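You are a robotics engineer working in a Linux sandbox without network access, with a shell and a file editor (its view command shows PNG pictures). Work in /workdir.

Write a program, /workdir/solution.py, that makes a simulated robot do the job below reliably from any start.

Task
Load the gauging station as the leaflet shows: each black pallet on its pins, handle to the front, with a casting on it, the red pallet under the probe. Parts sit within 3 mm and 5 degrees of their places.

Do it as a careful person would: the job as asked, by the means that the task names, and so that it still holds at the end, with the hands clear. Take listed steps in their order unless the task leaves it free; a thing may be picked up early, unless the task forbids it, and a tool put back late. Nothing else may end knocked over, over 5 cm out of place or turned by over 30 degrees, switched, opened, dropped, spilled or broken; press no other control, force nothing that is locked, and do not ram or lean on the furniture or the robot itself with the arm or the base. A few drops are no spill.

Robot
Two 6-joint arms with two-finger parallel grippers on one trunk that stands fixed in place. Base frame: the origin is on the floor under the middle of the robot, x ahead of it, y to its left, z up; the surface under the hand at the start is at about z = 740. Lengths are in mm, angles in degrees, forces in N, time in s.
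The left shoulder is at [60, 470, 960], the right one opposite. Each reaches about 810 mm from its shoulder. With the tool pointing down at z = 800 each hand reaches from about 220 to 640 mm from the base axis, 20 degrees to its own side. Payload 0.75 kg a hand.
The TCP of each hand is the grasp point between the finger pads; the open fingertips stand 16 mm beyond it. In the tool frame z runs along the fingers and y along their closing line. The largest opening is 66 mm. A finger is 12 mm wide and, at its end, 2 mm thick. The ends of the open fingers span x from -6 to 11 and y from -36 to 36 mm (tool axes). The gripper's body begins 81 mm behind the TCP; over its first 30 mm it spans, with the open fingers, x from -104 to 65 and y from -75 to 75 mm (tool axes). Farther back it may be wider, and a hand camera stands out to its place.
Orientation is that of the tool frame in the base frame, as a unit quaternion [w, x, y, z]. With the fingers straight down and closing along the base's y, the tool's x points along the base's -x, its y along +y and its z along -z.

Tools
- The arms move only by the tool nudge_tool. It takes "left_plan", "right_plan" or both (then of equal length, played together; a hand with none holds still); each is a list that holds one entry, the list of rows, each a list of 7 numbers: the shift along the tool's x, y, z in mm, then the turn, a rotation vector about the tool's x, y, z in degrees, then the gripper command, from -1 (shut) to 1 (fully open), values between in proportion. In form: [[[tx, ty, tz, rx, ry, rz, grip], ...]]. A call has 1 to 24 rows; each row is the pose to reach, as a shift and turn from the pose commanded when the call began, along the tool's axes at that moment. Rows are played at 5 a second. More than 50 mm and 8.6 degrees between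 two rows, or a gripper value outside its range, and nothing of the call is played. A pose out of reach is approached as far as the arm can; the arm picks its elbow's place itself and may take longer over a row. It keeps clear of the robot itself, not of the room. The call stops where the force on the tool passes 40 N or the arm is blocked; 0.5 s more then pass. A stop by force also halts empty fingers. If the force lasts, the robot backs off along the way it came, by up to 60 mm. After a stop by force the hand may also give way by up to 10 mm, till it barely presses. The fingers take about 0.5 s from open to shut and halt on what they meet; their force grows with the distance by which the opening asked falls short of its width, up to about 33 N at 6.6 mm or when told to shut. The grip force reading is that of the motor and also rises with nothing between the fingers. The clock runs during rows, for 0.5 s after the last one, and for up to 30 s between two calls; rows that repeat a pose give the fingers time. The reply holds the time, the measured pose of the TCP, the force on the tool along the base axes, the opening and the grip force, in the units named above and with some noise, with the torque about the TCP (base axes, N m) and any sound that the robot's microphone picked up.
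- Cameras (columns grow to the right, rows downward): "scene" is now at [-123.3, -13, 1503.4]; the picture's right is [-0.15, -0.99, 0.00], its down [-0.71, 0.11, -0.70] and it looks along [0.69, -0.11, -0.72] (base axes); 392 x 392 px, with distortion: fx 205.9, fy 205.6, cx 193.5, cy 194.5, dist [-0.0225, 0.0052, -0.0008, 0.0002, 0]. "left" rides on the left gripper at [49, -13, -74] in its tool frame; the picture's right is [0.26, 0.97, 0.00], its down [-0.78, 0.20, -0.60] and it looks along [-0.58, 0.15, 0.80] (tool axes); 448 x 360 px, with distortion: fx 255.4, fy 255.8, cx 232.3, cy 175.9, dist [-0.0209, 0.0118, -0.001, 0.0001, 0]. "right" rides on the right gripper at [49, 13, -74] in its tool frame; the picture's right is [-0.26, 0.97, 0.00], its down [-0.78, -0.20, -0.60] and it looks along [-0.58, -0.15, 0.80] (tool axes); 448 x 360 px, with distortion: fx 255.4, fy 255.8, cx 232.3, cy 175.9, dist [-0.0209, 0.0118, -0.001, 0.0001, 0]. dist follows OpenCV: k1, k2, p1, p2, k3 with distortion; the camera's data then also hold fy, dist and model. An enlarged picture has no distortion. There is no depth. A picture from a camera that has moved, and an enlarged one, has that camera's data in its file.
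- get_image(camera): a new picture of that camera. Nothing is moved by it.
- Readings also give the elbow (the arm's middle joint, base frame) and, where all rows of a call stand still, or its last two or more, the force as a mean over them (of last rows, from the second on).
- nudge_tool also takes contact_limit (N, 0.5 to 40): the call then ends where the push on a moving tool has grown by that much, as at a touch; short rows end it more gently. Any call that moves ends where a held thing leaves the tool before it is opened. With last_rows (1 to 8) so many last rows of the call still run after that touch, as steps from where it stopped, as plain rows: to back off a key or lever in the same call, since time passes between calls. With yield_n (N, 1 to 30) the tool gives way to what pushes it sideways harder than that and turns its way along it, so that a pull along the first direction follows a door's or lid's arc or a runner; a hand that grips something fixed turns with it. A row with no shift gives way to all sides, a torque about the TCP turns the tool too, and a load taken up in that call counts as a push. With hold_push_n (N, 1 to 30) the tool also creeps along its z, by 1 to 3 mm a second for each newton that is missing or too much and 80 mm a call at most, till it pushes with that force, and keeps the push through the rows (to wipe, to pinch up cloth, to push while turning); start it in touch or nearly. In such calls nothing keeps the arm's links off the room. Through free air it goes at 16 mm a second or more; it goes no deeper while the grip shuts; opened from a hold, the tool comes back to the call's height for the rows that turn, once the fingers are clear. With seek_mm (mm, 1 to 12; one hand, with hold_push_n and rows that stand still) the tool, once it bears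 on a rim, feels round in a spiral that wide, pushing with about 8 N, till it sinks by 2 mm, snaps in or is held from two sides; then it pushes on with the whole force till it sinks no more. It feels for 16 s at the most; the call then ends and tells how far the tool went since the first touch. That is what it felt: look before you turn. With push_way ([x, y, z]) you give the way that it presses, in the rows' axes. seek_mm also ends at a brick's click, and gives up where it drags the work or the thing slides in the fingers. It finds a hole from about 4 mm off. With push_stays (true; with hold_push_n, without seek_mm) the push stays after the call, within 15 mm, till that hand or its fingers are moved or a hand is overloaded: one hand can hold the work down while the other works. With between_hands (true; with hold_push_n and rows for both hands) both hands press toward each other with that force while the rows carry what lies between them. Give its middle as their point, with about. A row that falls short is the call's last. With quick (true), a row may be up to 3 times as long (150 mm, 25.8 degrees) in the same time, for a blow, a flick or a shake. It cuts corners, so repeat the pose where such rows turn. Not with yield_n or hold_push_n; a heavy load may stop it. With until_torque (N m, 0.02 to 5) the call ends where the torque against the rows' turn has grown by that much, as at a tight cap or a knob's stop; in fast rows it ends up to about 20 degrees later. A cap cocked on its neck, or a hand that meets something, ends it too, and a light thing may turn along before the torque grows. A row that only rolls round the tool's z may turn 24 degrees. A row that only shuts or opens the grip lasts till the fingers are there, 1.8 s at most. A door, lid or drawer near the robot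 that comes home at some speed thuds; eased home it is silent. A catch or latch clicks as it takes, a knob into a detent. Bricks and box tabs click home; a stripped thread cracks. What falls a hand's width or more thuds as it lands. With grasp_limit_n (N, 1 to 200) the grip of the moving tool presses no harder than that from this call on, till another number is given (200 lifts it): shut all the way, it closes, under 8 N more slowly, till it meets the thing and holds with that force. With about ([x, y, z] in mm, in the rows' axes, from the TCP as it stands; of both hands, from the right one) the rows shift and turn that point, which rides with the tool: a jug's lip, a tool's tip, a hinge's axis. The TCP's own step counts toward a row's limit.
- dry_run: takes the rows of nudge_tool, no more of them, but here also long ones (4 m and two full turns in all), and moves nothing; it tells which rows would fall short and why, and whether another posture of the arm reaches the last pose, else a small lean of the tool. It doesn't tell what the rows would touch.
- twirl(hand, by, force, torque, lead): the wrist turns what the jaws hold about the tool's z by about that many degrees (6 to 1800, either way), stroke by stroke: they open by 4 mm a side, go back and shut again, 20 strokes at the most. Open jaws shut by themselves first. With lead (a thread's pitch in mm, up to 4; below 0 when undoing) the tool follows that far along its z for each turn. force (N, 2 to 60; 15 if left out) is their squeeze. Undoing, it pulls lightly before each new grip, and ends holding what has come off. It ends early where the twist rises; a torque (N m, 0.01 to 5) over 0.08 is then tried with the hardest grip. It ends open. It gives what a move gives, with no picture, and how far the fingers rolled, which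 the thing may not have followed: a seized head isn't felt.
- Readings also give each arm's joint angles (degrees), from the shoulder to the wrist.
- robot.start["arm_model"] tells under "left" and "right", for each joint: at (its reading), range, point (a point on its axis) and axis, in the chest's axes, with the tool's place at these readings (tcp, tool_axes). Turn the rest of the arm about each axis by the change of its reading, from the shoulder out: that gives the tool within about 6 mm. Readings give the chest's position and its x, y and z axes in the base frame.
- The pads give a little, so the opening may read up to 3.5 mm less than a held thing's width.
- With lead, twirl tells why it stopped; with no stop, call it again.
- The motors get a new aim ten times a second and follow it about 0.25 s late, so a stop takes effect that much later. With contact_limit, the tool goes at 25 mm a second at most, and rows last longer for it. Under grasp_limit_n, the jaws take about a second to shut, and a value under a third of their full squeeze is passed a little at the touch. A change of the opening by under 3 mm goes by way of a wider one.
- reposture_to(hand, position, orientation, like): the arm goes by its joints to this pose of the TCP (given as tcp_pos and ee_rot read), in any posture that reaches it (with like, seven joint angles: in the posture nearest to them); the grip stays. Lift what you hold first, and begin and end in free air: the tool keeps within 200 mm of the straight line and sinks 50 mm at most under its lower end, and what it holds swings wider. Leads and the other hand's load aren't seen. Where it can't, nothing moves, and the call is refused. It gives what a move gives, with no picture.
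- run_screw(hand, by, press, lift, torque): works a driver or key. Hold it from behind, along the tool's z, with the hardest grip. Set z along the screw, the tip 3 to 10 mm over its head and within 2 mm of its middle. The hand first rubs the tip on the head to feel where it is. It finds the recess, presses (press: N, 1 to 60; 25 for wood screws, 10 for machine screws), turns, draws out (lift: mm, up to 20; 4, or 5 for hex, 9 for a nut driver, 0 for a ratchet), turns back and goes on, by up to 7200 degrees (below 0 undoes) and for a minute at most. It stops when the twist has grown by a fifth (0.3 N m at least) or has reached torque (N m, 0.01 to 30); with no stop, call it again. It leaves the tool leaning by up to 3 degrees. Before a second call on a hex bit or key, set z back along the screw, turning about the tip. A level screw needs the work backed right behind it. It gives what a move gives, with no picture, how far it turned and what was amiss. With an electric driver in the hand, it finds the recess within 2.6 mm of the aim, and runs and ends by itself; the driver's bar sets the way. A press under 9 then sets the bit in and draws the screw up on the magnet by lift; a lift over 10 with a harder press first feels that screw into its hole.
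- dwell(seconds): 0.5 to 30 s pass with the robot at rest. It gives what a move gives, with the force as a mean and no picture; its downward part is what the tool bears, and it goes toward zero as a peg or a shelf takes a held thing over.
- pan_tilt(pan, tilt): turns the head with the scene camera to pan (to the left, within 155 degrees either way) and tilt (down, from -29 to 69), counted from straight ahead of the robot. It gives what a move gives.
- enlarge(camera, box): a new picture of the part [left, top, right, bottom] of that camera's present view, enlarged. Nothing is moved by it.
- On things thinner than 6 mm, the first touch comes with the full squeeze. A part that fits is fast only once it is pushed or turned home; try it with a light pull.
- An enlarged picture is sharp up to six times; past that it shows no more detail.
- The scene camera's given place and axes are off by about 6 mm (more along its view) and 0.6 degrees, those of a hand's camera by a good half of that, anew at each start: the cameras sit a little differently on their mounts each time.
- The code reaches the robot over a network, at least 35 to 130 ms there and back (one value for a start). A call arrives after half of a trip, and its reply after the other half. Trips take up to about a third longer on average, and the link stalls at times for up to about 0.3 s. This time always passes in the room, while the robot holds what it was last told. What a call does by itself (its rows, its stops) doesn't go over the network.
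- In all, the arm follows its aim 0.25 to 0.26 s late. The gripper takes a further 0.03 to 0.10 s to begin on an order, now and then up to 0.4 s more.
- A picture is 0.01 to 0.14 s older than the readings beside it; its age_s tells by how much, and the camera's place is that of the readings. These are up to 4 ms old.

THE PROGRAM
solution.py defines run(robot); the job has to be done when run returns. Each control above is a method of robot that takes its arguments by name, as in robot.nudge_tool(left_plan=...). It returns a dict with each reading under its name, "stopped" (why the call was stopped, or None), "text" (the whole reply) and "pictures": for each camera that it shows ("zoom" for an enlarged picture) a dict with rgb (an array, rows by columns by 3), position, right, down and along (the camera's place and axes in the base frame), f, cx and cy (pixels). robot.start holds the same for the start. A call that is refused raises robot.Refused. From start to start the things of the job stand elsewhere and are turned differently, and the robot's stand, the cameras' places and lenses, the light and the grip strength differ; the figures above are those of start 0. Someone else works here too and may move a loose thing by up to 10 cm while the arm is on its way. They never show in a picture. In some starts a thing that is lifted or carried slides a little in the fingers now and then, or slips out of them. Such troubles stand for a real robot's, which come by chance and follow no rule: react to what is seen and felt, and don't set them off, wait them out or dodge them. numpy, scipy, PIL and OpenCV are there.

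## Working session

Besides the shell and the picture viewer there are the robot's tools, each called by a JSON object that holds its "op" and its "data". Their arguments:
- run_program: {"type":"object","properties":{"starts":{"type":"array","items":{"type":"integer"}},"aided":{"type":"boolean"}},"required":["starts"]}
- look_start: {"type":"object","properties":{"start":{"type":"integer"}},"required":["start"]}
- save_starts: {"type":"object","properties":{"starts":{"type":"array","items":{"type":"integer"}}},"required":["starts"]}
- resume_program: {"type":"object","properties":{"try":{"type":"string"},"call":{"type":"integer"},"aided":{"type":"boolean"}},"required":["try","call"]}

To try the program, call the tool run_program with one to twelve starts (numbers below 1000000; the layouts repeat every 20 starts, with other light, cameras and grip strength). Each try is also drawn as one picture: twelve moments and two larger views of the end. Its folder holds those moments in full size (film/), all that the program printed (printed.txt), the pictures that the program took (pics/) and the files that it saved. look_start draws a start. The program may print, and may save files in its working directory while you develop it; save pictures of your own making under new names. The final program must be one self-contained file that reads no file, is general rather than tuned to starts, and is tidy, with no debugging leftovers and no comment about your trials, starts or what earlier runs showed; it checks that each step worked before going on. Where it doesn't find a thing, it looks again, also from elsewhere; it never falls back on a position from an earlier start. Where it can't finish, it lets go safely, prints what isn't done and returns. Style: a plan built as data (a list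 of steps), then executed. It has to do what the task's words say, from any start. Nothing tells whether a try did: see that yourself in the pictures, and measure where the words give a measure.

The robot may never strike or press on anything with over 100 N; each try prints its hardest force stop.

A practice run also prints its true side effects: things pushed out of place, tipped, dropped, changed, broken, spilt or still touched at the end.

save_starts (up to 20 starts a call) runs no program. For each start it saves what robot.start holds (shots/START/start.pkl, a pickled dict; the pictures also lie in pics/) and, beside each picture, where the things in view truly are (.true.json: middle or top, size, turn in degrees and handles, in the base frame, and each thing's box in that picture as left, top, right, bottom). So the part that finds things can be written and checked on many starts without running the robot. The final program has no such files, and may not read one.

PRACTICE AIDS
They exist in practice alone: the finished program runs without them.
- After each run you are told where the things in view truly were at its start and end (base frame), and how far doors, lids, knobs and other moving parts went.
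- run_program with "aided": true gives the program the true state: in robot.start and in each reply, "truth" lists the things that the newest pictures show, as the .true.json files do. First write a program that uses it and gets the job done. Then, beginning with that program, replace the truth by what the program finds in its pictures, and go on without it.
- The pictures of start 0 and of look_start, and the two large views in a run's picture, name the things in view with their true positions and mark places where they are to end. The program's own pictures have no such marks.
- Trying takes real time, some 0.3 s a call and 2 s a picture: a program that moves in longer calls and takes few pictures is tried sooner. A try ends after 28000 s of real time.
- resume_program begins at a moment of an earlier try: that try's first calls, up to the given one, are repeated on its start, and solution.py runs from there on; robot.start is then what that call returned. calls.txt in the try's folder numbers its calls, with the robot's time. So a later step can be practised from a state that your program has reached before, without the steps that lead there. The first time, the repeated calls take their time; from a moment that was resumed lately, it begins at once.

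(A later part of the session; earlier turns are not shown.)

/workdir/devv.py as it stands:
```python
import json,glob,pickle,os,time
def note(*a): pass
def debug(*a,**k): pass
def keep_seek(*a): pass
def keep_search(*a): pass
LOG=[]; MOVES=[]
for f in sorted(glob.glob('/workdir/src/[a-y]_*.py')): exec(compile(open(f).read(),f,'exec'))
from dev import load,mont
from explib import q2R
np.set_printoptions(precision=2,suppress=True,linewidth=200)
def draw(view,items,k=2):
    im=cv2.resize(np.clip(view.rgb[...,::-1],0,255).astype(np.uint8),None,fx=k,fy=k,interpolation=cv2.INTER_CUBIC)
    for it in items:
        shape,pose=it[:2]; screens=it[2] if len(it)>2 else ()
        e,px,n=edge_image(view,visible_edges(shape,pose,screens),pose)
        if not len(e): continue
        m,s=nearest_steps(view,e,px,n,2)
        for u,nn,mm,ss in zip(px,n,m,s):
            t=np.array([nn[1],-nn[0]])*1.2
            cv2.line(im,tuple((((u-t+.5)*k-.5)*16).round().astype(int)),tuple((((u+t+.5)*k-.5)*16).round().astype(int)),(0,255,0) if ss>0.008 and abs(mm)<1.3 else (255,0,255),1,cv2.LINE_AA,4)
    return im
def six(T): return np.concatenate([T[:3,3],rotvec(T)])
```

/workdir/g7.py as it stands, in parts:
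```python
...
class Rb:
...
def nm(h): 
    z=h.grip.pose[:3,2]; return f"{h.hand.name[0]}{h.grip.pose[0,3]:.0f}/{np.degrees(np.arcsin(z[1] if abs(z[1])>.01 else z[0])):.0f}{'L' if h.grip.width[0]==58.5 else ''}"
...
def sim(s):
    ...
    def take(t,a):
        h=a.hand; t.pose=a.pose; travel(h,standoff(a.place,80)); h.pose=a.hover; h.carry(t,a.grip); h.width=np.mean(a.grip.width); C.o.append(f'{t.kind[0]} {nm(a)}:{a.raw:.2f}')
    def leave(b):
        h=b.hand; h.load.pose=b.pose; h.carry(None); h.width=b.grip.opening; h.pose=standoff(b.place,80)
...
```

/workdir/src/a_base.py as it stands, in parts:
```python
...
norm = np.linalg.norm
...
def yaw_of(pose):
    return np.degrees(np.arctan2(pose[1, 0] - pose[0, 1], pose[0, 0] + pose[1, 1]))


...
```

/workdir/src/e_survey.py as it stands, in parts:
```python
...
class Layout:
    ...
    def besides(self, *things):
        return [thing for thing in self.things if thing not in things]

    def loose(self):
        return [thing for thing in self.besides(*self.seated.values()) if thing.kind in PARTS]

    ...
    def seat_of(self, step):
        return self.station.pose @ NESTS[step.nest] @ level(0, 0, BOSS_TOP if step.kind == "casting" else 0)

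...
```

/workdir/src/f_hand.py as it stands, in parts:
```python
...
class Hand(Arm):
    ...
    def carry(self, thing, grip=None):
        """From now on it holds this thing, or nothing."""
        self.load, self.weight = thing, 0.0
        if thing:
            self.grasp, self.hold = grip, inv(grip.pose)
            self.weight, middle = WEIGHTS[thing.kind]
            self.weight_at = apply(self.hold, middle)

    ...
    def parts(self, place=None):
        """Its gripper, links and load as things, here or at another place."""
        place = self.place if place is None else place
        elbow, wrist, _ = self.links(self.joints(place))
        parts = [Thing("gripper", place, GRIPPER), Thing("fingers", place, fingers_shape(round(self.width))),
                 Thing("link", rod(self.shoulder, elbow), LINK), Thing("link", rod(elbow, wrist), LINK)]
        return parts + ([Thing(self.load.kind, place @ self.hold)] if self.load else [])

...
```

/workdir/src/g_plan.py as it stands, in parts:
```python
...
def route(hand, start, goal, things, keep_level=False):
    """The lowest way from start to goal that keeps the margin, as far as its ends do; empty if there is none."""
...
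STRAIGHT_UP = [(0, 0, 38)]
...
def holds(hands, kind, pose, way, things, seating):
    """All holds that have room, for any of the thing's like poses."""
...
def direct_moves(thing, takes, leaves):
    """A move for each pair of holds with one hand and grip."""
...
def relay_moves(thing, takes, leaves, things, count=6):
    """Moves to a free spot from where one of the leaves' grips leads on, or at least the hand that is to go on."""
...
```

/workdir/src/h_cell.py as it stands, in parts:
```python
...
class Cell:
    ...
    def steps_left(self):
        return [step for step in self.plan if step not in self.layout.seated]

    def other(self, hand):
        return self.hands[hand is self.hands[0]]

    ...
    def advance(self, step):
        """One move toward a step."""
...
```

```bash
cd /workdir && cat src/e_survey.py src/f_hand.py
```

```text
# ---------------------------------------------------------------- finding the things

AREA = box(190, 760, -700, 620, TABLE_Z, TABLE_Z + 60)  # where loose things are looked for
COUNTS = {"station": 1, "leaflet": 1, "tray": 1, "red": 1, "black": 3, "casting": 3}
PARTS = ("red", "black", "casting")
NOUNS = {"station": "station", "red": "red pallet", "black": "black pallet", "casting": "casting"}
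GOOD_SHARE = {"station": 0.7, "leaflet": 0.75, "tray": 0.65, "red": 0.74, "black": 0.74, "casting": 0.65}
# The enlarged parts of the scene camera's picture, as slopes: left, top, right, bottom.
TILES = [(-0.65, -0.65, 0.65, 0.1)] + [(left, -0.24, left + 0.58, 0.34) for left in (-0.85, -0.29, 0.27)]


def scene_view(robot):
    """A sharp view of the table from the head."""
    pictures = [robot.get_image(camera="scene")["pictures"]["scene"]]
    plain = View(pictures[0])
    for tile in TILES:
        pixels = np.clip(np.reshape(tile, (2, 2)) * plain.f + plain.centre, 0, plain.size - 1)
        pictures.append(robot.enlarge(camera="scene", box=pixels.astype(int).ravel().tolist())["pictures"]["zoom"])
    return mosaic(pictures, 700, np.array([-0.85, -0.55]), np.array([0.85, 0.34]))


def set_right(view, edges, slack, reaches):
    """Correct a view's pose by edges whose places in the room are known."""
    eye = frame(view.pose[:3, 3])
    seen = fit([view], Shape([moved_edges(edges, inv(eye))]), inv(view.pose) @ eye, slack=slack, reaches=reaches)
    if seen.share > 0.5:
        view.pose = eye @ inv(seen.pose)


def spots(view, kind, count, found):
    """The places whose colours, seen from above, are most like such a thing's."""
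    pitch, height, eye = 3.0, 22 if kind == "casting" else 14, view.pose[:3, 3]
    xs, ys = (np.arange(AREA[:, k].min(), AREA[:, k].max(), pitch) for k in (0, 1))
    grid = np.stack(np.broadcast_arrays(xs[:, None], ys, TABLE_Z + height), axis=-1)
    pixels = view.pixels(apply(inv(view.pose), grid))
    seen = view.shows(pixels) & ~PLATFORM.hides(eye, grid.reshape(-1, 3), 6).reshape(grid.shape[:2])
    if not seen.any():
        return []
    colours = view.colours(pixels, 1.0)
    table = np.median(colours[seen], axis=0)
    red, green, blue = np.moveaxis(np.where(seen[..., None], colours / table, 1), -1, 0)

    def disc(image, outer, inner=0.0):
        radii = norm(np.mgrid[-20:21, -20:21], axis=0) * pitch
        kernel = (inner <= radii) & (radii <= outer)
        return cv2.filter2D(image, -1, kernel / kernel.sum())

    if kind == "casting":
        likeness = 2 * disc(red, 26.5, 21) - disc(red, 19, 15) - disc(red, 37, 31)
    elif kind == "black":
        dark = np.clip(0.85 - np.max([red - 0.25, green, blue - 0.2], axis=0), 0, 0.25)
        likeness = disc(dark, 42) - disc(dark, 60, 54) / 2
    else:
        likeness = disc({"red": red - green, "tray": blue - red}[kind], 45)
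        if kind == "tray":
            likeness = cv2.GaussianBlur(likeness, (0, 0), 15)
    peaks = likeness == cv2.dilate(likeness, np.ones((13, 13)))
    places = grid[peaks][np.argsort(-likeness[peaks])][:8 * count]
    for thing in found:
        places = places[~thing.shape.hides(apply(inv(thing.pose), eye), apply(inv(thing.pose), places), 0)]
    return places[:count, :2]


def standing_guesses(view, kind, found):
    """Groups of poses that such a thing may have on the table, and how far (mm) from them it may be."""
    if kind == "station":
        return [[level(x, y, TABLE_Z, yaw) for yaw in range(-12, 13, 3)] for x in (440, 520, 600) for y in (-120, 0, 120)], 75
    if kind == "leaflet":
        station = found[0].pose
        return [[station @ level(x, y, 0, yaw) for yaw in range(-24, 25, 3)] for x in (120, 180) for y in (-120, -20, 80)], 65
    if kind == "tray":
        return [[level(x, y + along, TABLE_Z, yaw) for yaw in range(-40, 41, 5) for along in (-50, 0, 50)]
                for x, y in spots(view, kind, 2, [])], 40
    if kind == "casting":
        return [[level(x, y, TABLE_Z + TRAY_FLOOR)] for x, y in spots(view, kind, 10, found)], 12
    return [[level(x, y, TABLE_Z, yaw) for yaw in range(0, 360, 10)] for x, y in spots(view, kind, 2 * COUNTS[kind] + 1, found)], 32


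def fallen_guesses(thing, x, y, things):
    """Poses of a part that lies anyhow, x and y from where it was last."""
    middle, above = (thing.shape.low + thing.shape.high) / 2, thing.moved((x, y, 60))
    place = apply(above.pose, middle) - [0, 0, fall(above, things)]
    tilts = [turn(tilt * np.array([np.cos(way), np.sin(way), 0])) for tilt in range(0, 71, 14)
             for way in np.linspace(0, 2 * np.pi, 1 + round(25 * np.sin(np.radians(tilt))), endpoint=False)]
    yaws = [0] if thing.kind == "casting" else range(0, 360, 15)
    return [frame(place - axes @ middle, axes) for axes in (tilt @ turn((0, 0, yaw)) for tilt in tilts for yaw in yaws)]


def by_lugs(view, pose, screens):
    """A casting's pose turned about its axis to where the bright lugs show."""
    ring = visible_edges(LUG_RING, pose, screens)
    if len(ring) < 30:
        return pose
    red = view.colours(view.pixels(apply(pose, ring[:, :3]))[None], 0.8)[0, :, 0]
    bright = np.clip(red - np.median(red), 0, None)
    waves = 360 / LUG_PITCH
    phase = np.angle((bright - bright.mean()) @ np.exp(1j * waves * np.arctan2(ring[:, 1], ring[:, 0])), deg=True)
    return pose @ level(0, 0, 0, phase / waves)


def is_askew(thing):
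    """Whether it does other than stand on the table or in the tray."""
    return thing.kind in PARTS and (tilt_of(thing.pose) > (6 if thing.kind == "casting" else 3) or thing.pose[2, 3] > TABLE_Z + 9)


def rested(thing, eye, things):
    """A thing as the eye sees it, moved along the line of sight to where something bears it."""
    ray = (thing.pose[:3, 3] - eye) / norm(thing.pose[:3, 3] - eye)
    if is_askew(thing):
        depth = min(range(-20, 21), key=lambda depth: abs(apart(thing.moved(depth * ray), things, 12)) + abs(depth) / 4)
        thing = thing.moved(depth * ray)
    if is_askew(thing):
        return thing
    floor = TABLE_Z + TRAY_FLOOR * (thing.kind == "casting")
    return Thing(thing.kind, level(*eye + ray * (floor - eye[2]) / ray[2], yaw_of(thing.pose)))


def is_likely(thing, seen, things):
    """Whether a fit is to be believed. A part that lies askew must show more of itself, and lie on something."""
    if thing.kind not in PARTS:
        return True
    if is_askew(thing):
        return seen.count >= (50 if thing.kind == "casting" else 70) and abs(apart(thing, things, 12)) < 7
    return seen.count >= 35


def slid(view, kind, guesses, reach, screens, found, count):
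    """The best few guesses, each slid by up to reach mm to where it suits the view; in the camera's frame."""
    back = inv(view.pose)
    taken = [apply(back, thing.pose[:3, 3]) for thing in found if thing.kind == kind]
    reach_px = reach * view.f[0] / max((back @ guesses[0])[2, 3], 250)
    return search(view, SHAPES[kind], [back @ guess for guess in guesses], screens, reach_px, 1.5 + reach / 50, taken)[:count]


def find_standing(view, kind, found):
    """Fits of things of a kind that stand on the table."""
    (groups, reach), screens = standing_guesses(view, kind, found), screens_of(found, view.pose)
    slack = (30, 30, 30, 10, 10, 20) if kind in PARTS else (30, 30, 5, 0.6, 0.6, 20)
    return [fit([view], SHAPES[kind], pose, screens, slack=slack, reaches=(6, 4, 3, 2, 2))
            for group in groups for _, pose in slid(view, kind, group, reach, screens, found, 2)]


def find_fallen(view, thing, x, y, found):
    """Fits of a part that has fallen. It may lie before the other things as well as behind, so they hide nothing."""
    return [fit([view], thing.shape, pose, slack=(30, 30, 30, 10, 10, 20), reaches=(6, 4, 3, 2, 2))
            for _, pose in slid(view, thing.kind, fallen_guesses(thing, x, y, found), 56, [], found, 250)]


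def believed(view, kind, fits, found):
    """The things that such fits show, besides those already found; the best first."""
    screens, things = screens_of(found, view.pose), []
    fits = [fit([view], SHAPES[kind], by_lugs(view, seen.pose, screens) if kind == "casting" else seen.pose, screens,
                slack=(3, 3, 3, 1, 1, 3), reaches=(2, 2)) for seen in sorted(fits, key=lambda seen: -seen.merit)[:40]]
    fits.sort(key=lambda seen: -seen.merit)
    note('   find', kind, [(round(float(f.share), 2), f.count) for f in fits[:5]])  # DBG
    for seen in fits:
        thing = Thing(kind, view.pose @ seen.pose)
        if seen.share > GOOD_SHARE[kind] and all(gap(thing.pose, other.pose)[0] > 35 for other in things):
            thing = rested(thing, view.pose[:3, 3], found)
            thing.fit, thing.raw = seen, view.pose @ seen.pose  # DBG
            if is_likely(thing, seen, found) and all(gap(thing.pose, other.pose)[0] > 35 for other in found if other.kind == kind):
                things.append(thing)
    return things


@dataclass(frozen=True)
class Step:
    """A part of that kind is to sit in that nest."""
    kind: str
    nest: int

    def __str__(self):
        where = ["in the left nest", "in the middle nest", "in the right nest", "under the probe"]
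        return f"{NOUNS[self.kind]} {where[self.nest]}"


class Layout:
    """What is known of the things on the table."""

    def __init__(self, robot):
        self.robot = robot
        self.things = []  # the station first
        self.doubted = []  # things that may no longer be where they were
        self.seated = {}  # for each step that is done, its part
        self.eye = None  # the scene camera's pose, as the station shows it

    @property
    def station(self):
        return self.things[0]

    def besides(self, *things):
        return [thing for thing in self.things if thing not in things]

    def loose(self):
        return [thing for thing in self.besides(*self.seated.values()) if thing.kind in PARTS]

    def landmarks(self):
        return [self.station] + [thing for thing in self.seated.values() if thing.kind != "casting"]

    def lacks(self, kind):
        return COUNTS[kind] - sum(thing.kind == kind for thing in self.things)

    def seat_of(self, step):
        return self.station.pose @ NESTS[step.nest] @ level(0, 0, BOSS_TOP if step.kind == "casting" else 0)

    def find_station(self):
        for pan in (0, 12, -12):
            self.robot.pan_tilt(pan=pan, tilt=50)
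            view = scene_view(self.robot)
            set_right(view, PLATFORM_EDGE, (4, 4, 4, 0.4, 0.4, 0.4), (20, 14, 8, 4, 2))
            self.things = believed(view, "station", find_standing(view, "station", []), [])[:1]
            if self.things:
                set_right(view, outlines(self.things, [], view.pose), (8, 8, 8, 0.02, 0.02, 0.02), (3, 2, 2))
                self.eye = view.pose
                return
        raise Stuck("the station isn't to be seen")

    def shows(self, view, thing, before=()):
        """Whether a view shows a thing where it was; None if that place is hidden."""
        expected, screens = inv(view.pose) @ thing.pose, screens_of(self.besides(thing) + list(before), view.pose)
        if len(edge_image(view, visible_edges(thing.shape, expected, screens), expected)[0]) < 40:
            return None
        seen = fit([view], thing.shape, expected, screens, slack=(2, 2, 1, 0.5, 0.5, 2), reaches=(4, 3, 2))
        note('check', thing.kind, round(seen.share, 2), seen.count, np.round(gap(seen.pose, expected), 1))  # DBG
        limit = 4 if thing.kind in PARTS else 8
        return bool(seen.share > GOOD_SHARE[thing.kind] - 0.13 and max(gap(seen.pose, expected)) < limit)

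    def review(self):
        """Check all things from the head, and search for those that aren't where they were."""
        view = scene_view(self.robot)
        view.pose = self.eye
        self.doubted += [thing for thing in self.besides(self.station, *self.doubted) if self.shows(view, thing) is False]
        self.things = self.besides(*self.doubted)
        self.search(view)
        debug('survey', view, [(t.shape, inv(view.pose) @ t.pose) for t in self.things], k=1)  # DBG

    def search(self, view, before=()):
        """Search a view for what is lacking: standing anywhere, or lying anyhow near where it was."""
        def add(kind, fits, count):
            new = believed(view, kind, fits, self.things + list(before))[:count]
            for t in new: note('   found', kind, six(t.pose), round(t.fit.share, 2), t.fit.count, 'raw z', t.raw[2, 3].round(), 'tilt', tilt_of(t.raw).round())  # DBG
            self.things += new
            if new:
                restore()

        def restore():
            for old in self.doubted:
                if self.lacks(old.kind) and old not in self.things and self.shows(view, old, before):
                    self.things.append(old)

        keep_search(self, view, before)  # DBG
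        restore()
        for kind in COUNTS:
            if self.lacks(kind):
                add(kind, find_standing(view, kind, self.things + list(before)), self.lacks(kind))
        for x, y in [(0, 0), *(95 * turn((0, 0, yaw))[:2, 0] for yaw in range(0, 360, 60))]:
            for old in self.doubted:
                if old.kind in PARTS and self.lacks(old.kind) and old not in self.things:
                    add(old.kind, find_fallen(view, old, x, y, self.things), 1)
        self.things += [old for old in self.doubted if old.kind not in PARTS and self.lacks(old.kind)]
        self.doubted = [old for old in self.doubted if self.lacks(old.kind) and old not in self.things]

    def hiding_places(self):
        """Where a part that the head doesn't see may be: where it was, under the platform's edge, behind the station."""
        x, y = self.station.pose[:2, 3]
        places = [old.pose[:2, 3] for old in self.doubted] + [(230, y + along) for along in (0, -220, 220, -440, 440)]
        places += [(x + ahead, y + along) for ahead, along in ((0, -240), (0, 0), (130, -240), (130, 0), (80, -480), (80, 330))]
        return [np.append(place, TABLE_Z) for place in places]

    def confirm_steps(self):
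        """A step stays done while its part is in place, and a casting's while its pallet is."""
        for step, thing in list(self.seated.items()):
            if thing not in self.things or step.kind == "casting" and Step("black", step.nest) not in self.seated:
                del self.seated[step]

# ---------------------------------------------------------------- the hands

FINGERTIP = np.array([2.7, 0, 15.4])  # the middle of the fingers' ends, in the tool's frame
WEIGHTS = {"black": (1.0, (-15, 0, 11)), "red": (1.3, (-12, 0, 14)), "casting": (0.15, (0, 0, 8))}  # with their middles
CLOSE_SHARE = 0.6  # of a thing's edges, those that must show in a hand's picture


def rod(first, second):
    """A pose at one point whose z points to the other."""
    along = (second - first) / norm(second - first)
    across = np.cross(along, [0.01, 0.02, 1])
    across /= norm(across)
    return frame(first, np.column_stack([across, np.cross(along, across), along]))


def locate(views, shape, expected, screens, reach):
    """The best fit of a shape within reach mm of an expected pose, in the camera's frame."""
    slack, place = (30, 30, 30, 8, 8, 8), expected[:3, 3]
    reach_px = min(75, reach * views[0].f[0] / max(place[2], 100))
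    best = fit(views, shape, expected, screens, slack=slack)
    for tilt, enough in ((4, 0.85), (9, 0.8), (15, 0.75)):
        if best.share < enough:
            leans = [tilt * turn((0, 0, yaw))[0] for yaw in range(0, 360, 90 if tilt < 5 else 45)]
            changes = [(scale, 0) for scale in (0.94, 1, 1.06)] + [(1, lean) for lean in leans]
            guesses = [frame(place * scale, turn(roll * place / norm(place) + lean) @ expected[:3, :3])
                       for scale, lean in changes for roll in (0, -3, 3, -6, 6)]
            starts = search(views[0], shape, guesses, screens, reach_px, 2.5)[:6]
            best = max([best] + [fit(views, shape, start, screens, slack=slack) for _, start in starts],
                       key=lambda result: result.merit)
    if best.count >= 30:
        best = fit(views, shape, best.pose, screens, slack=slack, reaches=(3, 2, 1.5))
    return best


class Hand(Arm):
    """An arm with its camera. What the cameras see ties the motors' readings to the room."""

    def __init__(self, robot, name):
        super().__init__(robot, name)
        self.lens = View(robot.start["pictures"][name])
        self.told_mount = self.mount = inv(self.pose) @ self.lens.pose  # the camera, in the tool's frame
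        self.shift, self.twist = np.zeros(3), np.eye(3)
        self.load, self.grasp, self.hold = None, None, None  # what it carries, by which grip, and at what pose to the tool
        self.rest = frame((330, 480 * self.side, 1100), tool(0))

    @property
    def place(self):
        """The tool's pose in the room."""
        return self.in_room(self.pose)

    @place.setter
    def place(self, place):
        self.shift, self.twist = place[:3, 3] - self.pose[:3, 3], place[:3, :3] @ self.pose[:3, :3].T

    @property
    def camera(self):
        return self.place @ self.mount

    def in_room(self, pose):
        """Where the tool is when the motors read a pose."""
        return frame(pose[:3, 3] + self.shift, self.twist @ pose[:3, :3])

    def reading(self, place):
        """What the motors read with the tool at a place, or at each of many."""
        pose = np.array(place)
        pose[..., :3, 3] -= self.shift
        pose[..., :3, :3] = self.twist.T @ pose[..., :3, :3]
        return pose

    def angles(self, place):
        return self.joints(self.reading(place))

    def leeway(self, place):
        """How many degrees the nearest joint has left at a place, or at each of many."""
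        angles = self.angles(place)
        return np.minimum(angles - JOINT_RANGE[:, 0], JOINT_RANGE[:, 1] - angles).min(axis=-1)

    def carry(self, thing, grip=None):
        """From now on it holds this thing, or nothing."""
        self.load, self.weight = thing, 0.0
        if thing:
            self.grasp, self.hold = grip, inv(grip.pose)
            self.weight, middle = WEIGHTS[thing.kind]
            self.weight_at = apply(self.hold, middle)

    def move(self, place, pace=12.0, **options):
        return self.go(self.reading(place), pace, **options)

    def parts(self, place=None):
        """Its gripper, links and load as things, here or at another place."""
        place = self.place if place is None else place
        elbow, wrist, _ = self.links(self.joints(place))
        parts = [Thing("gripper", place, GRIPPER), Thing("fingers", place, fingers_shape(round(self.width))),
                 Thing("link", rod(self.shoulder, elbow), LINK), Thing("link", rod(elbow, wrist), LINK)]
        return parts + ([Thing(self.load.kind, place @ self.hold)] if self.load else [])

    def view_of(self, picture):
        view = View(picture)
        self.pose = view.pose @ inv(self.told_mount)
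        return view

    def look(self):
        return self.view_of(self.robot.get_image(camera=self.name)["pictures"][self.name])

    def zoom(self, points, reach=15):
        """An enlarged picture of the part of its view that lies within about reach mm of these points."""
        lens = self.lens
        pixels = lens.pixels(apply(inv(self.camera), points))
        size = (lens.size - 1) * np.clip((np.ptp(pixels, axis=0) + 1.6 * reach) / lens.size, 0.2, 1).max()
        corner = np.clip((pixels.min(axis=0) + pixels.max(axis=0) - size) / 2, 0, lens.size - 1 - size)
        part = np.concatenate([corner, corner + size]).astype(int).tolist()
        return self.view_of(self.robot.enlarge(camera=self.name, box=part)["pictures"]["zoom"])

    def screens(self, things):
        """What may stand before its camera, its own fingers included."""
        return screens_of(things, self.camera) + [(fingers_shape(round(self.width)), inv(self.mount), 1.0)]

    def in_view(self, place, points):
        """How many of the points would be well inside its picture, with the hand at a place."""
        points = apply(inv(place), points)
        points = apply(inv(self.mount), points[~fingers_shape(FULL_OPENING).hides(self.mount[:3, 3], points, 4)])
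        return self.lens.shows(self.lens.pixels(points), 25).sum()

    def calibrate(self):
        """Find how the camera sits on its mount, from the outline of the open fingers."""
        view, shape, told = self.look(), fingers_shape(round(self.width)), inv(self.told_mount)
        view.rgb = np.repeat(np.clip(view.rgb.max(axis=2, keepdims=True), 40, 95), 3, axis=2)
        fits = [fit([view], shape, told @ frame(offset), prior=told, slack=(5, 5, 5, 0.2, 0.2, 0.2),
                    reaches=(14, 10, 6, 3, 2)) for offset in itertools.product((-4, 4), repeat=3)]
        best = max(fits, key=lambda result: result.share)
        note(self.name, 'calibrate', best.share, six(inv(best.pose) @ told))  # DBG
        if best.share > 0.8:
            self.mount = inv(best.pose)
        return best.share > 0.8

    def insist(self, seen, kind):
        if seen.share < CLOSE_SHARE or seen.count < 30:
            raise Trouble(f"the {self.name} hand doesn't see the {NOUNS[kind]}")

    def seek(self, thing, others, reach):
        """A thing's pose in the room, within reach mm of where it should be."""
        views = [self.zoom(thing.points, reach)]
        shape, expected, screens = CLOSE_SHAPES[thing.kind], inv(self.camera) @ thing.pose, self.screens(others)
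        seen = locate(views, shape, expected, screens, reach)
        debug(f'{self.name} {thing.kind}', views[0], [(shape, seen.pose, screens)], seen); note('   off', six(inv(expected) @ seen.pose)); keep_seek(views, thing.kind, expected, screens, reach, seen, shape)  # DBG
        self.insist(seen, thing.kind)
        return self.camera @ seen.pose

    def sight(self, views, things, others, centre, reach):
        """Tell the hand's place from pictures of things that stand still round a centre, past the others."""
        camera, screens = self.camera, self.screens([])
        for within in (reach, 4):
            group = Shape([moved_edges(outlines(things, others, camera), inv(centre))])
            seen = locate(views, group, inv(camera) @ centre, screens, within)
            if within == reach: keep_seek(views, 'group ' + things[0].kind, inv(camera) @ centre, screens, reach, seen, group)  # DBG
            camera = centre @ inv(seen.pose)
        debug(f'{self.name} sights {things[0].kind}', views[0], [(group, seen.pose, screens)], seen)  # DBG
        self.insist(seen, things[0].kind)
        self.place = camera @ inv(self.mount)
        note('   corr', self.name, 'q', self.joints(self.pose).round(1), 'shift', self.shift, 'twist', rotvec(self.twist))  # DBG
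```

```bash
cd /workdir && cat j8.py; cat > j9.py <<'E'
from g7 import *
import sys
s=int(sys.argv[1]); C=sim(s)
orig=C.choose
def choose(thing,takes,to_seat):
    m=orig(thing,takes,to_seat)
    if thing.kind=='casting':
        seat=C.layout.seat_of(next(step for step in C.steps_left() if step.kind == thing.kind))
        th=C.layout.besides(thing)
        leaves=holds(C.hands,'casting',seat,[seat[:3,:3]@(0,0,44)],th,True)
        print('  choose',thing.pose[:3,3].round(),round(yaw_of(thing.pose)),'takes',sorted({(nm(h),round(h.raw,2)) for h in takes},key=lambda x:-x[1])[:8])
        print('     leaves',sorted({(nm(h),round(h.score,2)) for h in leaves},key=lambda x:-x[1])[:12])
        print('     ->',m and (nm(m.take),round(m.score,2),m.leave.seating,m.leave.pose[:3,3].round(),round(yaw_of(m.leave.pose))))
    return m
C.choose=choose
for k in range(int(sys.argv[2])):
    if C.steps_left(): C.advance(C.steps_left()[0]); print(C.o[-1])
E
python3 j9.py 12 8
```

```text
from g7 import *
s=int(sys.argv[1]); C=sim(s)
try:
    for k in range(14):
        if C.steps_left(): C.advance(C.steps_left()[0])
except Stuck as e: print(e)
L=C.layout; t=[x for x in L.loose() if x.kind=='casting'][0]; th=L.besides(t)
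pickle.dump(([(x.kind,x.pose) for x in th],t.pose),open('j8.pkl','wb'))
print(six(t.pose),[(x.kind,six(x.pose).round()) for x in th])
takes=holds(C.hands,'casting',t.pose,STRAIGHT_UP,th,False); print([(nm(h),round(yaw_of(h.pose)),round(h.score,2)) for h in takes])
seat=L.seat_of(C.steps_left()[0]); leaves=holds(C.hands,'casting',seat,[(0,0,44)],th,True); print([(nm(h),round(yaw_of(h.pose)),round(h.score,2)) for h in leaves])
for g in (takes,leaves):
    m=max(h.score for h in g)
    for h in g: h.score/=m
M=direct_moves(t,takes,leaves)+relay_moves(t,takes,leaves,th)
for m in sorted(M,key=lambda m:-m.score)[:12]:
    l=copy.copy(m.take.hand); l.carry(t,m.take.grip)
    print(round(m.score,2),nm(m.take),round(yaw_of(m.take.pose)),m.leave.seating,six(m.leave.pose).round(),len(route(l,m.take.hover,m.leave.hover,th+C.other(m.take.hand).parts(),True)))
b r-69/10:0.96 [x253/253 z849]/0.46 e347/54/139
b l-69/-10:0.96 [x286/286 z848]/0.96 e349/66/147
b l-69/0:1.00 [x426/452 z846]/1.00 e417/54/148
  choose [ 277. -224.  744.] -17 takes [('r3/0', np.float64(1.0)), ('r3/0', np.float64(0.91)), ('r4/-10', np.float64(0.85)), ('r1/10', np.float64(0.84)), ('r3/0', np.float64(0.7)), ('r3/0', np.float64(0.63)), ('r1/10', np.float64(0.62)), ('r3/0', np.float64(0.61))]
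     leaves [('r1/10', np.float64(0.77)), ('r4/-10', np.float64(0.77)), ('r-1/20', np.float64(0.68)), ('r6/-20', np.float64(0.68)), ('r1/10', np.float64(0.66)), ('r4/-10', np.float64(0.65)), ('r-1/20', np.float64(0.64)), ('r-1/20', 0.63), ('r6/-20', 0.63), ('r1/10', np.float64(0.62)), ('r-2/30', np.float64(0.61)), ('r7/-30', np.float64(0.61))]
     -> ('r4/-10', np.float64(0.81), True, array([465., -63., 824.]), -180)
c r4/-10:0.85 [x248/276 z877]/0.77 e342/33/118
  choose [ 286. -130.  744.] 26 takes [('r3/0', np.float64(1.0)), ('r3/0', np.float64(0.99)), ('r1/10', np.float64(0.93)), ('r3/0', np.float64(0.87)), ('r1/10', np.float64(0.86)), ('r3/0', np.float64(0.7)), ('r3/0', np.float64(0.69)), ('r4/-10', np.float64(0.66))]
     leaves [('l-1/20', np.float64(0.68)), ('l6/-20', np.float64(0.68)), ('l1/10', np.float64(0.66)), ('l6/-20', np.float64(0.62)), ('l-2/30', np.float64(0.61)), ('l7/-30', np.float64(0.61)), ('l-2/30', 0.59), ('l-1/20', np.float64(0.59)), ('l7/-30', 0.59), ('l-4/40', np.float64(0.57)), ('l8/-40', np.float64(0.57)), ('l-4/40', 0.56)]
     -> ('r3/0', np.float64(0.37), False, array([ 284., -150.,  744.]), 40)
c r3/0:1.00 [x284/284 z782]>[ 284 -150]
  choose [ 284. -150.  744.] 40 takes [('r3/0', np.float64(1.0)), ('r1/10', np.float64(0.91)), ('r1/10', np.float64(0.86)), ('r4/-10', np.float64(0.71)), ('r3/0', np.float64(0.7)), ('r3/0', np.float64(0.65)), ('r1/10', np.float64(0.64)), ('r4/-10', np.float64(0.64))]
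     leaves [('l-1/20', np.float64(0.68)), ('l6/-20', np.float64(0.68)), ('l1/10', np.float64(0.66)), ('l6/-20', np.float64(0.62)), ('l-2/30', np.float64(0.61)), ('l7/-30', np.float64(0.61)), ('l-2/30', 0.59), ('l-1/20', np.float64(0.59)), ('l7/-30', 0.59), ('l-4/40', np.float64(0.57)), ('l8/-40', np.float64(0.57)), ('l-4/40', 0.56)]
     -> ('r3/0', np.float64(0.38), False, array([ 284., -150.,  744.]), 40)
c r3/0:1.00 [x284/284 z782]>[ 284 -150]
  choose [ 284. -150.  744.] 40 takes [('r3/0', np.float64(1.0)), ('r1/10', np.float64(0.91)), ('r1/10', np.float64(0.86)), ('r4/-10', np.float64(0.71)), ('r3/0', np.float64(0.7)), ('r3/0', np.float64(0.65)), ('r1/10', np.float64(0.64)), ('r4/-10', np.float64(0.64))]
     leaves [('l-1/20', np.float64(0.68)), ('l6/-20', np.float64(0.68)), ('l1/10', np.float64(0.66)), ('l6/-20', np.float64(0.62)), ('l-2/30', np.float64(0.61)), ('l7/-30', np.float64(0.61)), ('l-2/30', 0.59), ('l-1/20', np.float64(0.59)), ('l7/-30', 0.59), ('l-4/40', np.float64(0.57)), ('l8/-40', np.float64(0.57)), ('l-4/40', 0.56)]
     -> ('r3/0', np.float64(0.38), False, array([ 284., -150.,  744.]), 40)
c r3/0:1.00 [x284/284 z782]>[ 284 -150]
  choose [ 284. -150.  744.] 40 takes [('r3/0', np.float64(1.0)), ('r1/10', np.float64(0.91)), ('r1/10', np.float64(0.86)), ('r4/-10', np.float64(0.71)), ('r3/0', np.float64(0.7)), ('r3/0', np.float64(0.65)), ('r1/10', np.float64(0.64)), ('r4/-10', np.float64(0.64))]
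     leaves [('l-1/20', np.float64(0.68)), ('l6/-20', np.float64(0.68)), ('l1/10', np.float64(0.66)), ('l6/-20', np.float64(0.62)), ('l-2/30', np.float64(0.61)), ('l7/-30', np.float64(0.61)), ('l-2/30', 0.59), ('l-1/20', np.float64(0.59)), ('l7/-30', 0.59), ('l-4/40', np.float64(0.57)), ('l8/-40', np.float64(0.57)), ('l-4/40', 0.56)]
     -> ('r3/0', np.float64(0.38), False, array([ 284., -150.,  744.]), 40)
c r3/0:1.00 [x284/284 z782]>[ 284 -150]
```

```bash
cd /workdir && cat > j9.py <<'E'
from g7 import *
import sys
s=int(sys.argv[1]); C=sim(s)
for k in range(int(sys.argv[2])):
    if C.steps_left(): C.advance(C.steps_left()[0]); print(C.o[-1])
L=C.layout; t=min([x for x in L.loose() if x.kind=='casting'],key=lambda x:norm(x.pose[:3,3]-C.relayed)); th=L.besides(t)
print(six(t.pose),[(x.kind,six(x.pose).round()) for x in th])
takes=holds(C.hands,'casting',t.pose,STRAIGHT_UP,th,False); print([(nm(h),round(yaw_of(h.pose)),round(float(h.score),2)) for h in takes if h.hand.name=='left'])
seat=L.seat_of(C.steps_left()[0]); leaves=holds(C.hands,'casting',seat,[(0,0,44)],th,True); print([(nm(h),round(yaw_of(h.pose)),round(float(h.score),2)) for h in leaves])
for g in (takes,leaves):
    m=max(h.score for h in g)
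    for h in g: h.score/=m
M=direct_moves(t,takes,leaves)+relay_moves(t,takes,leaves,th)
for m in sorted(M,key=lambda m:-m.score)[:14]:
    l=copy.copy(m.take.hand); l.carry(t,m.take.grip)
    print(round(m.score,2),nm(m.take),round(yaw_of(m.take.pose)),m.leave.seating,six(m.leave.pose).round(),len(route(l,m.take.hover,m.leave.hover,th+C.other(m.take.hand).parts(),True)))
E
python3 j9.py 12 5
```

```text
b r-69/10:0.96 [x253/253 z849]/0.46 e347/54/139
b l-69/-10:0.96 [x286/286 z848]/0.96 e349/66/147
b l-69/0:1.00 [x426/452 z846]/1.00 e417/54/148
c r4/-10:0.85 [x248/276 z877]/0.77 e342/33/118
c r3/0:1.00 [x284/284 z782]>[ 284 -150]
[314.1  -22.7  744.     0.     0.    18.84] [('station', array([465.,  37., 740.,   0.,   0.,   0.])), ('leaflet', array([655.,  31., 740.,   0.,   0.,  -4.])), ('tray', array([ 286., -130.,  740.,    0.,    0.,   -8.])), ('red', array([ 439., -370.,  740.,    0.,    0.,  140.])), ('black', array([464., 137., 802.,   0.,   0.,   0.])), ('black', array([465.,  37., 802.,   0.,   0.,   0.])), ('black', array([465., -63., 802.,   0.,   0.,   0.])), ('casting', array([ 465.,  -63.,  824.,   -0.,   -0., -180.])), ('casting', array([ 284., -150.,  744.,    0.,    0.,   40.]))]
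[('l6/-20', 139, 0.22), ('l6/-20', 139, 0.2), ('l6/-20', -161, 0.03), ('l4/-10', 139, 0.05), ('l4/-10', -161, 0.04), ('l4/-10', 139, 0.21), ('l4/-10', -161, 0.17), ('l3/0', 19, 0.05), ('l3/0', 19, 0.13), ('l3/0', 139, 0.02), ('l3/0', -161, 0.02), ('l3/0', -41, 0.13), ('l1/10', 19, 0.04), ('l1/10', -41, 0.1), ('l1/10', 19, 0.17), ('l1/10', -41, 0.24), ('l-1/20', 19, 0.05), ('l-1/20', -41, 0.13), ('l-1/20', 19, 0.17), ('l-1/20', -41, 0.26), ('l-2/30', 19, 0.06), ('l-2/30', -41, 0.07), ('l-2/30', 19, 0.17), ('l-2/30', -41, 0.3), ('l-4/40', 19, 0.09), ('l-4/40', 19, 0.16), ('l-4/40', -41, 0.12), ('l-5/50', 19, 0.01), ('l-5/50', -41, 0.08)]
[('l9/-50', 60, 0.14), ('l9/-50', -180, 0.55), ('l9/-50', 60, 0.2), ('l9/-50', -180, 0.52), ('l8/-40', 60, 0.38), ('l8/-40', 120, 0.17), ('l8/-40', -180, 0.57), ('l8/-40', 60, 0.28), ('l8/-40', 120, 0.14), ('l8/-40', -180, 0.56), ('l7/-30', 60, 0.44), ('l7/-30', 120, 0.28), ('l7/-30', -180, 0.61), ('l7/-30', 60, 0.32), ('l7/-30', 120, 0.35), ('l7/-30', -180, 0.59), ('l6/-20', 60, 0.2), ('l6/-20', 120, 0.22), ('l6/-20', -180, 0.68), ('l6/-20', 60, 0.1), ('l6/-20', 120, 0.15), ('l6/-20', -180, 0.62), ('l4/-10', 120, 0.07), ('l4/-10', -180, 0.52), ('l4/-10', 120, 0.05), ('l4/-10', -180, 0.33), ('l1/10', 0, 0.38), ('l1/10', -60, 0.66), ('l1/10', 0, 0.22), ('l1/10', -60, 0.54), ('l-1/20', 0, 0.68), ('l-1/20', -120, 0.14), ('l-1/20', -60, 0.46), ('l-1/20', 0, 0.59), ('l-1/20', -120, 0.06), ('l-1/20', -60, 0.59), ('l-2/30', 0, 0.61), ('l-2/30', -120, 0.45), ('l-2/30', -60, 0.27), ('l-2/30', 0, 0.59), ('l-2/30', -120, 0.3), ('l-2/30', -60, 0.52), ('l-4/40', 0, 0.57), ('l-4/40', -120, 0.39), ('l-4/40', -60, 0.1), ('l-4/40', 0, 0.56), ('l-4/40', -120, 0.28), ('l-4/40', -60, 0.16), ('l-5/50', -120, 0.28), ('l-5/50', 0, 0.13), ('l-5/50', -120, 0.21),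 ('r9/-50', -180, 0.32), ('r9/-50', -180, 0.24), ('r8/-40', -180, 0.3), ('r8/-40', -120, 0.17), ('r8/-40', -180, 0.23), ('r8/-40', -120, 0.26), ('r7/-30', -120, 0.05), ('r7/-30', -120, 0.03), ('r-1/20', 60, 0.18), ('r-1/20', 60, 0.09), ('r-2/30', 60, 0.27), ('r-2/30', 60, 0.52), ('r-4/40', 0, 0.29), ('r-4/40', 60, 0.1), ('r-4/40', 0, 0.21), ('r-4/40', 60, 0.3), ('r-5/50', 0, 0.13)]
0.93 l-2/30 -41 True [465.  37. 824.   0.   0.   0.] 24
0.89 l-1/20 -41 True [465.  37. 824.   0.   0. -60.] 23
0.87 l-1/20 -41 True [465.  37. 824.   0.   0.   0.] 24
0.83 l-2/30 -41 True [465.  37. 824.   0.   0. -60.] 26
0.81 l1/10 -41 True [465.  37. 824.   0.   0. -60.] 22
0.77 l6/-20 139 True [ 465.   37.  824.   -0.   -0. -180.] 24
0.76 r-2/30 -41 True [465.  37. 824.   0.   0.  60.] 41
0.68 l6/-20 139 True [ 465.   37.  824.   -0.   -0. -180.] 24
0.58 l-2/30 19 True [465.  37. 824.   0.   0.   0.] 22
0.57 l-1/20 19 True [465.  37. 824.   0.   0.   0.] 22
0.55 l-4/40 19 True [465.  37. 824.   0.   0.   0.] 22
0.55 r-2/30 19 True [465.  37. 824.   0.   0.  60.] 30
0.53 l-1/20 19 True [465.  37. 824.   0.   0. -60.] 33
0.53 l1/10 19 True [465.  37. 824.   0.   0. -60.] 35
```

```bash
cd /workdir && sed -i 's/leave(b); C.o\[-1\]+=f.>/leave(b); C.relayed=b.pose[:3,3]; C.o[-1]+=f'"'"'>/' g7.py && grep -n "def set_down" g7.py && sed -i "s/ for h in takes if h.hand.name=='left'\]/ for h in takes]/" j9.py && python3 j9.py 12 5 | tail -17
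```

```text
21:    def set_down(b): travel(b.hand,b.hover); leave(b); C.relayed=b.pose[:3,3]; C.o[-1]+=f'>{b.pose[:2,3].round().astype(int)}'
[ 283.62 -149.52  744.      0.      0.     40.  ] [('station', array([465.,  37., 740.,   0.,   0.,   0.])), ('leaflet', array([655.,  31., 740.,   0.,   0.,  -4.])), ('tray', array([ 286., -130.,  740.,    0.,    0.,   -8.])), ('red', array([ 439., -370.,  740.,    0.,    0.,  140.])), ('black', array([464., 137., 802.,   0.,   0.,   0.])), ('black', array([465.,  37., 802.,   0.,   0.,   0.])), ('black', array([465., -63., 802.,   0.,   0.,   0.])), ('casting', array([ 465.,  -63.,  824.,   -0.,   -0., -180.])), ('casting', array([314., -23., 744.,   0.,   0.,  19.]))]
[('l8/-40', 100, 0.15), ('l8/-40', 100, 0.12), ('l7/-30', 100, 0.22), ('l7/-30', 100, 0.15), ('l-2/30', -80, 0.25), ('l-2/30', -80, 0.19), ('l-4/40', -80, 0.2), ('l-4/40', -80, 0.15), ('r8/-40', 100, 0.16), ('r8/-40', -80, 0.16), ('r8/-40', 100, 0.24), ('r8/-40', -80, 0.25), ('r7/-30', 100, 0.47), ('r7/-30', -80, 0.36), ('r7/-30', 100, 0.43), ('r7/-30', -80, 0.25), ('r6/-20', 100, 0.6), ('r6/-20', -80, 0.56), ('r6/-20', 100, 0.42), ('r6/-20', -80, 0.41), ('r4/-10', 40, 0.28), ('r4/-10', 100, 0.64), ('r4/-10', 160, 0.3), ('r4/-10', -140, 0.3), ('r4/-10', -80, 0.71), ('r4/-10', 40, 0.37), ('r4/-10', 100, 0.49), ('r4/-10', 160, 0.35), ('r4/-10', -140, 0.27), ('r4/-10', -80, 0.59), ('r3/0', 40, 1.0), ('r3/0', 100, 0.65), ('r3/0', 160, 1.0), ('r3/0', -140, 0.12), ('r3/0', -80, 0.65), ('r3/0', 40, 0.7), ('r3/0', 100, 0.7), ('r3/0', 160, 0.7), ('r3/0', -140, 0.09), ('r3/0', -80, 0.7), ('r1/10', 40, 0.64), ('r1/10', 100, 0.53), ('r1/10', 160, 0.91), ('r1/10', -80, 0.53), ('r1/10', -20, 0.86), ('r1/10', 40, 0.48), ('r1/10', 100, 0.62), ('r1/10', 160, 0.64), ('r1/10', -80,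 0.6), ('r1/10', -20, 0.6), ('r-1/20', 100, 0.41), ('r-1/20', 160, 0.02), ('r-1/20', -80, 0.41), ('r-1/20', -20, 0.33), ('r-1/20', 100, 0.42), ('r-1/20', 160, 0.06), ('r-1/20', -80, 0.45), ('r-1/20', -20, 0.23), ('r-2/30', 100, 0.31), ('r-2/30', -80, 0.31), ('r-2/30', 100, 0.32), ('r-2/30', -80, 0.38), ('r-4/40', 100, 0.22), ('r-4/40', -80, 0.21), ('r-4/40', 100, 0.24), ('r-4/40', -80, 0.27), ('r-5/50', 100, 0.07), ('r-5/50', -80, 0.01)]
[('l9/-50', 60, 0.14), ('l9/-50', -180, 0.55), ('l9/-50', 60, 0.2), ('l9/-50', -180, 0.52), ('l8/-40', 60, 0.38), ('l8/-40', 120, 0.17), ('l8/-40', -180, 0.57), ('l8/-40', 60, 0.28), ('l8/-40', 120, 0.14), ('l8/-40', -180, 0.56), ('l7/-30', 60, 0.44), ('l7/-30', 120, 0.28), ('l7/-30', -180, 0.61), ('l7/-30', 60, 0.32), ('l7/-30', 120, 0.35), ('l7/-30', -180, 0.59), ('l6/-20', 60, 0.2), ('l6/-20', 120, 0.22), ('l6/-20', -180, 0.68), ('l6/-20', 60, 0.1), ('l6/-20', 120, 0.15), ('l6/-20', -180, 0.62), ('l4/-10', 120, 0.07), ('l4/-10', -180, 0.52), ('l4/-10', 120, 0.05), ('l4/-10', -180, 0.33), ('l1/10', 0, 0.38), ('l1/10', -60, 0.66), ('l1/10', 0, 0.22), ('l1/10', -60, 0.54), ('l-1/20', 0, 0.68), ('l-1/20', -120, 0.14), ('l-1/20', -60, 0.46), ('l-1/20', 0, 0.59), ('l-1/20', -120, 0.06), ('l-1/20', -60, 0.59), ('l-2/30', 0, 0.61), ('l-2/30', -120, 0.45), ('l-2/30', -60, 0.27), ('l-2/30', 0, 0.59), ('l-2/30', -120, 0.3), ('l-2/30', -60, 0.52), ('l-4/40', 0, 0.57), ('l-4/40', -120, 0.39), ('l-4/40', -60, 0.1), ('l-4/40', 0, 0.56), ('l-4/40', -120, 0.28), ('l-4/40', -60, 0.16), ('l-5/50', -120, 0.28), ('l-5/50', 0, 0.13), ('l-5/50', -120, 0.21), ('r9/-50', -180, 0.32), ('r9/-50', -180, 0.24), ('r8/-40', -180, 0.3), ('r8/-40', -120, 0.17), ('r8/-40', -180, 0.23), ('r8/-40', -120, 0.26), ('r7/-30', -120, 0.05), ('r7/-30', -120, 0.03), ('r-1/20',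 60, 0.18), ('r-1/20', 60, 0.09), ('r-2/30', 60, 0.27), ('r-2/30', 60, 0.52), ('r-4/40', 0, 0.29), ('r-4/40', 60, 0.1), ('r-4/40', 0, 0.21), ('r-4/40', 60, 0.3), ('r-5/50', 0, 0.13)]
0.38 r3/0 40 False [ 284. -150.  744.    0.    0.   40.] 1
0.38 r3/0 40 False [ 278. -189.  744.    0.    0.   40.] 5
0.38 r1/10 160 False [ 275. -209.  744.    0.    0.  160.] 0
0.38 r3/0 40 False [ 275. -209.  744.    0.    0.   40.] 7
0.37 r3/0 40 False [ 281. -169.  744.    0.    0.   40.] 3
0.36 r3/0 40 False [292. -90. 744.   0.   0.  40.] 8
0.35 r3/0 40 False [ 284. -150.  744.    0.    0.  100.] 21
0.35 r3/0 40 False [ 278. -189.  744.    0.    0.  100.] 31
0.35 r3/0 40 False [ 275. -209.  744.    0.    0.  100.] 32
0.35 r3/0 40 False [ 281. -169.  744.    0.    0.  100.] 16
0.33 r-2/30 -80 True [465.  37. 824.   0.   0.  60.] 44
0.33 r3/0 40 False [ 284. -150.  744.    0.    0.  160.] 44
0.33 r3/0 40 False [ 284. -150.  744.    0.    0.  -80.] 40
0.33 r3/0 40 False [ 278. -189.  744.    0.    0.  160.] 46
```

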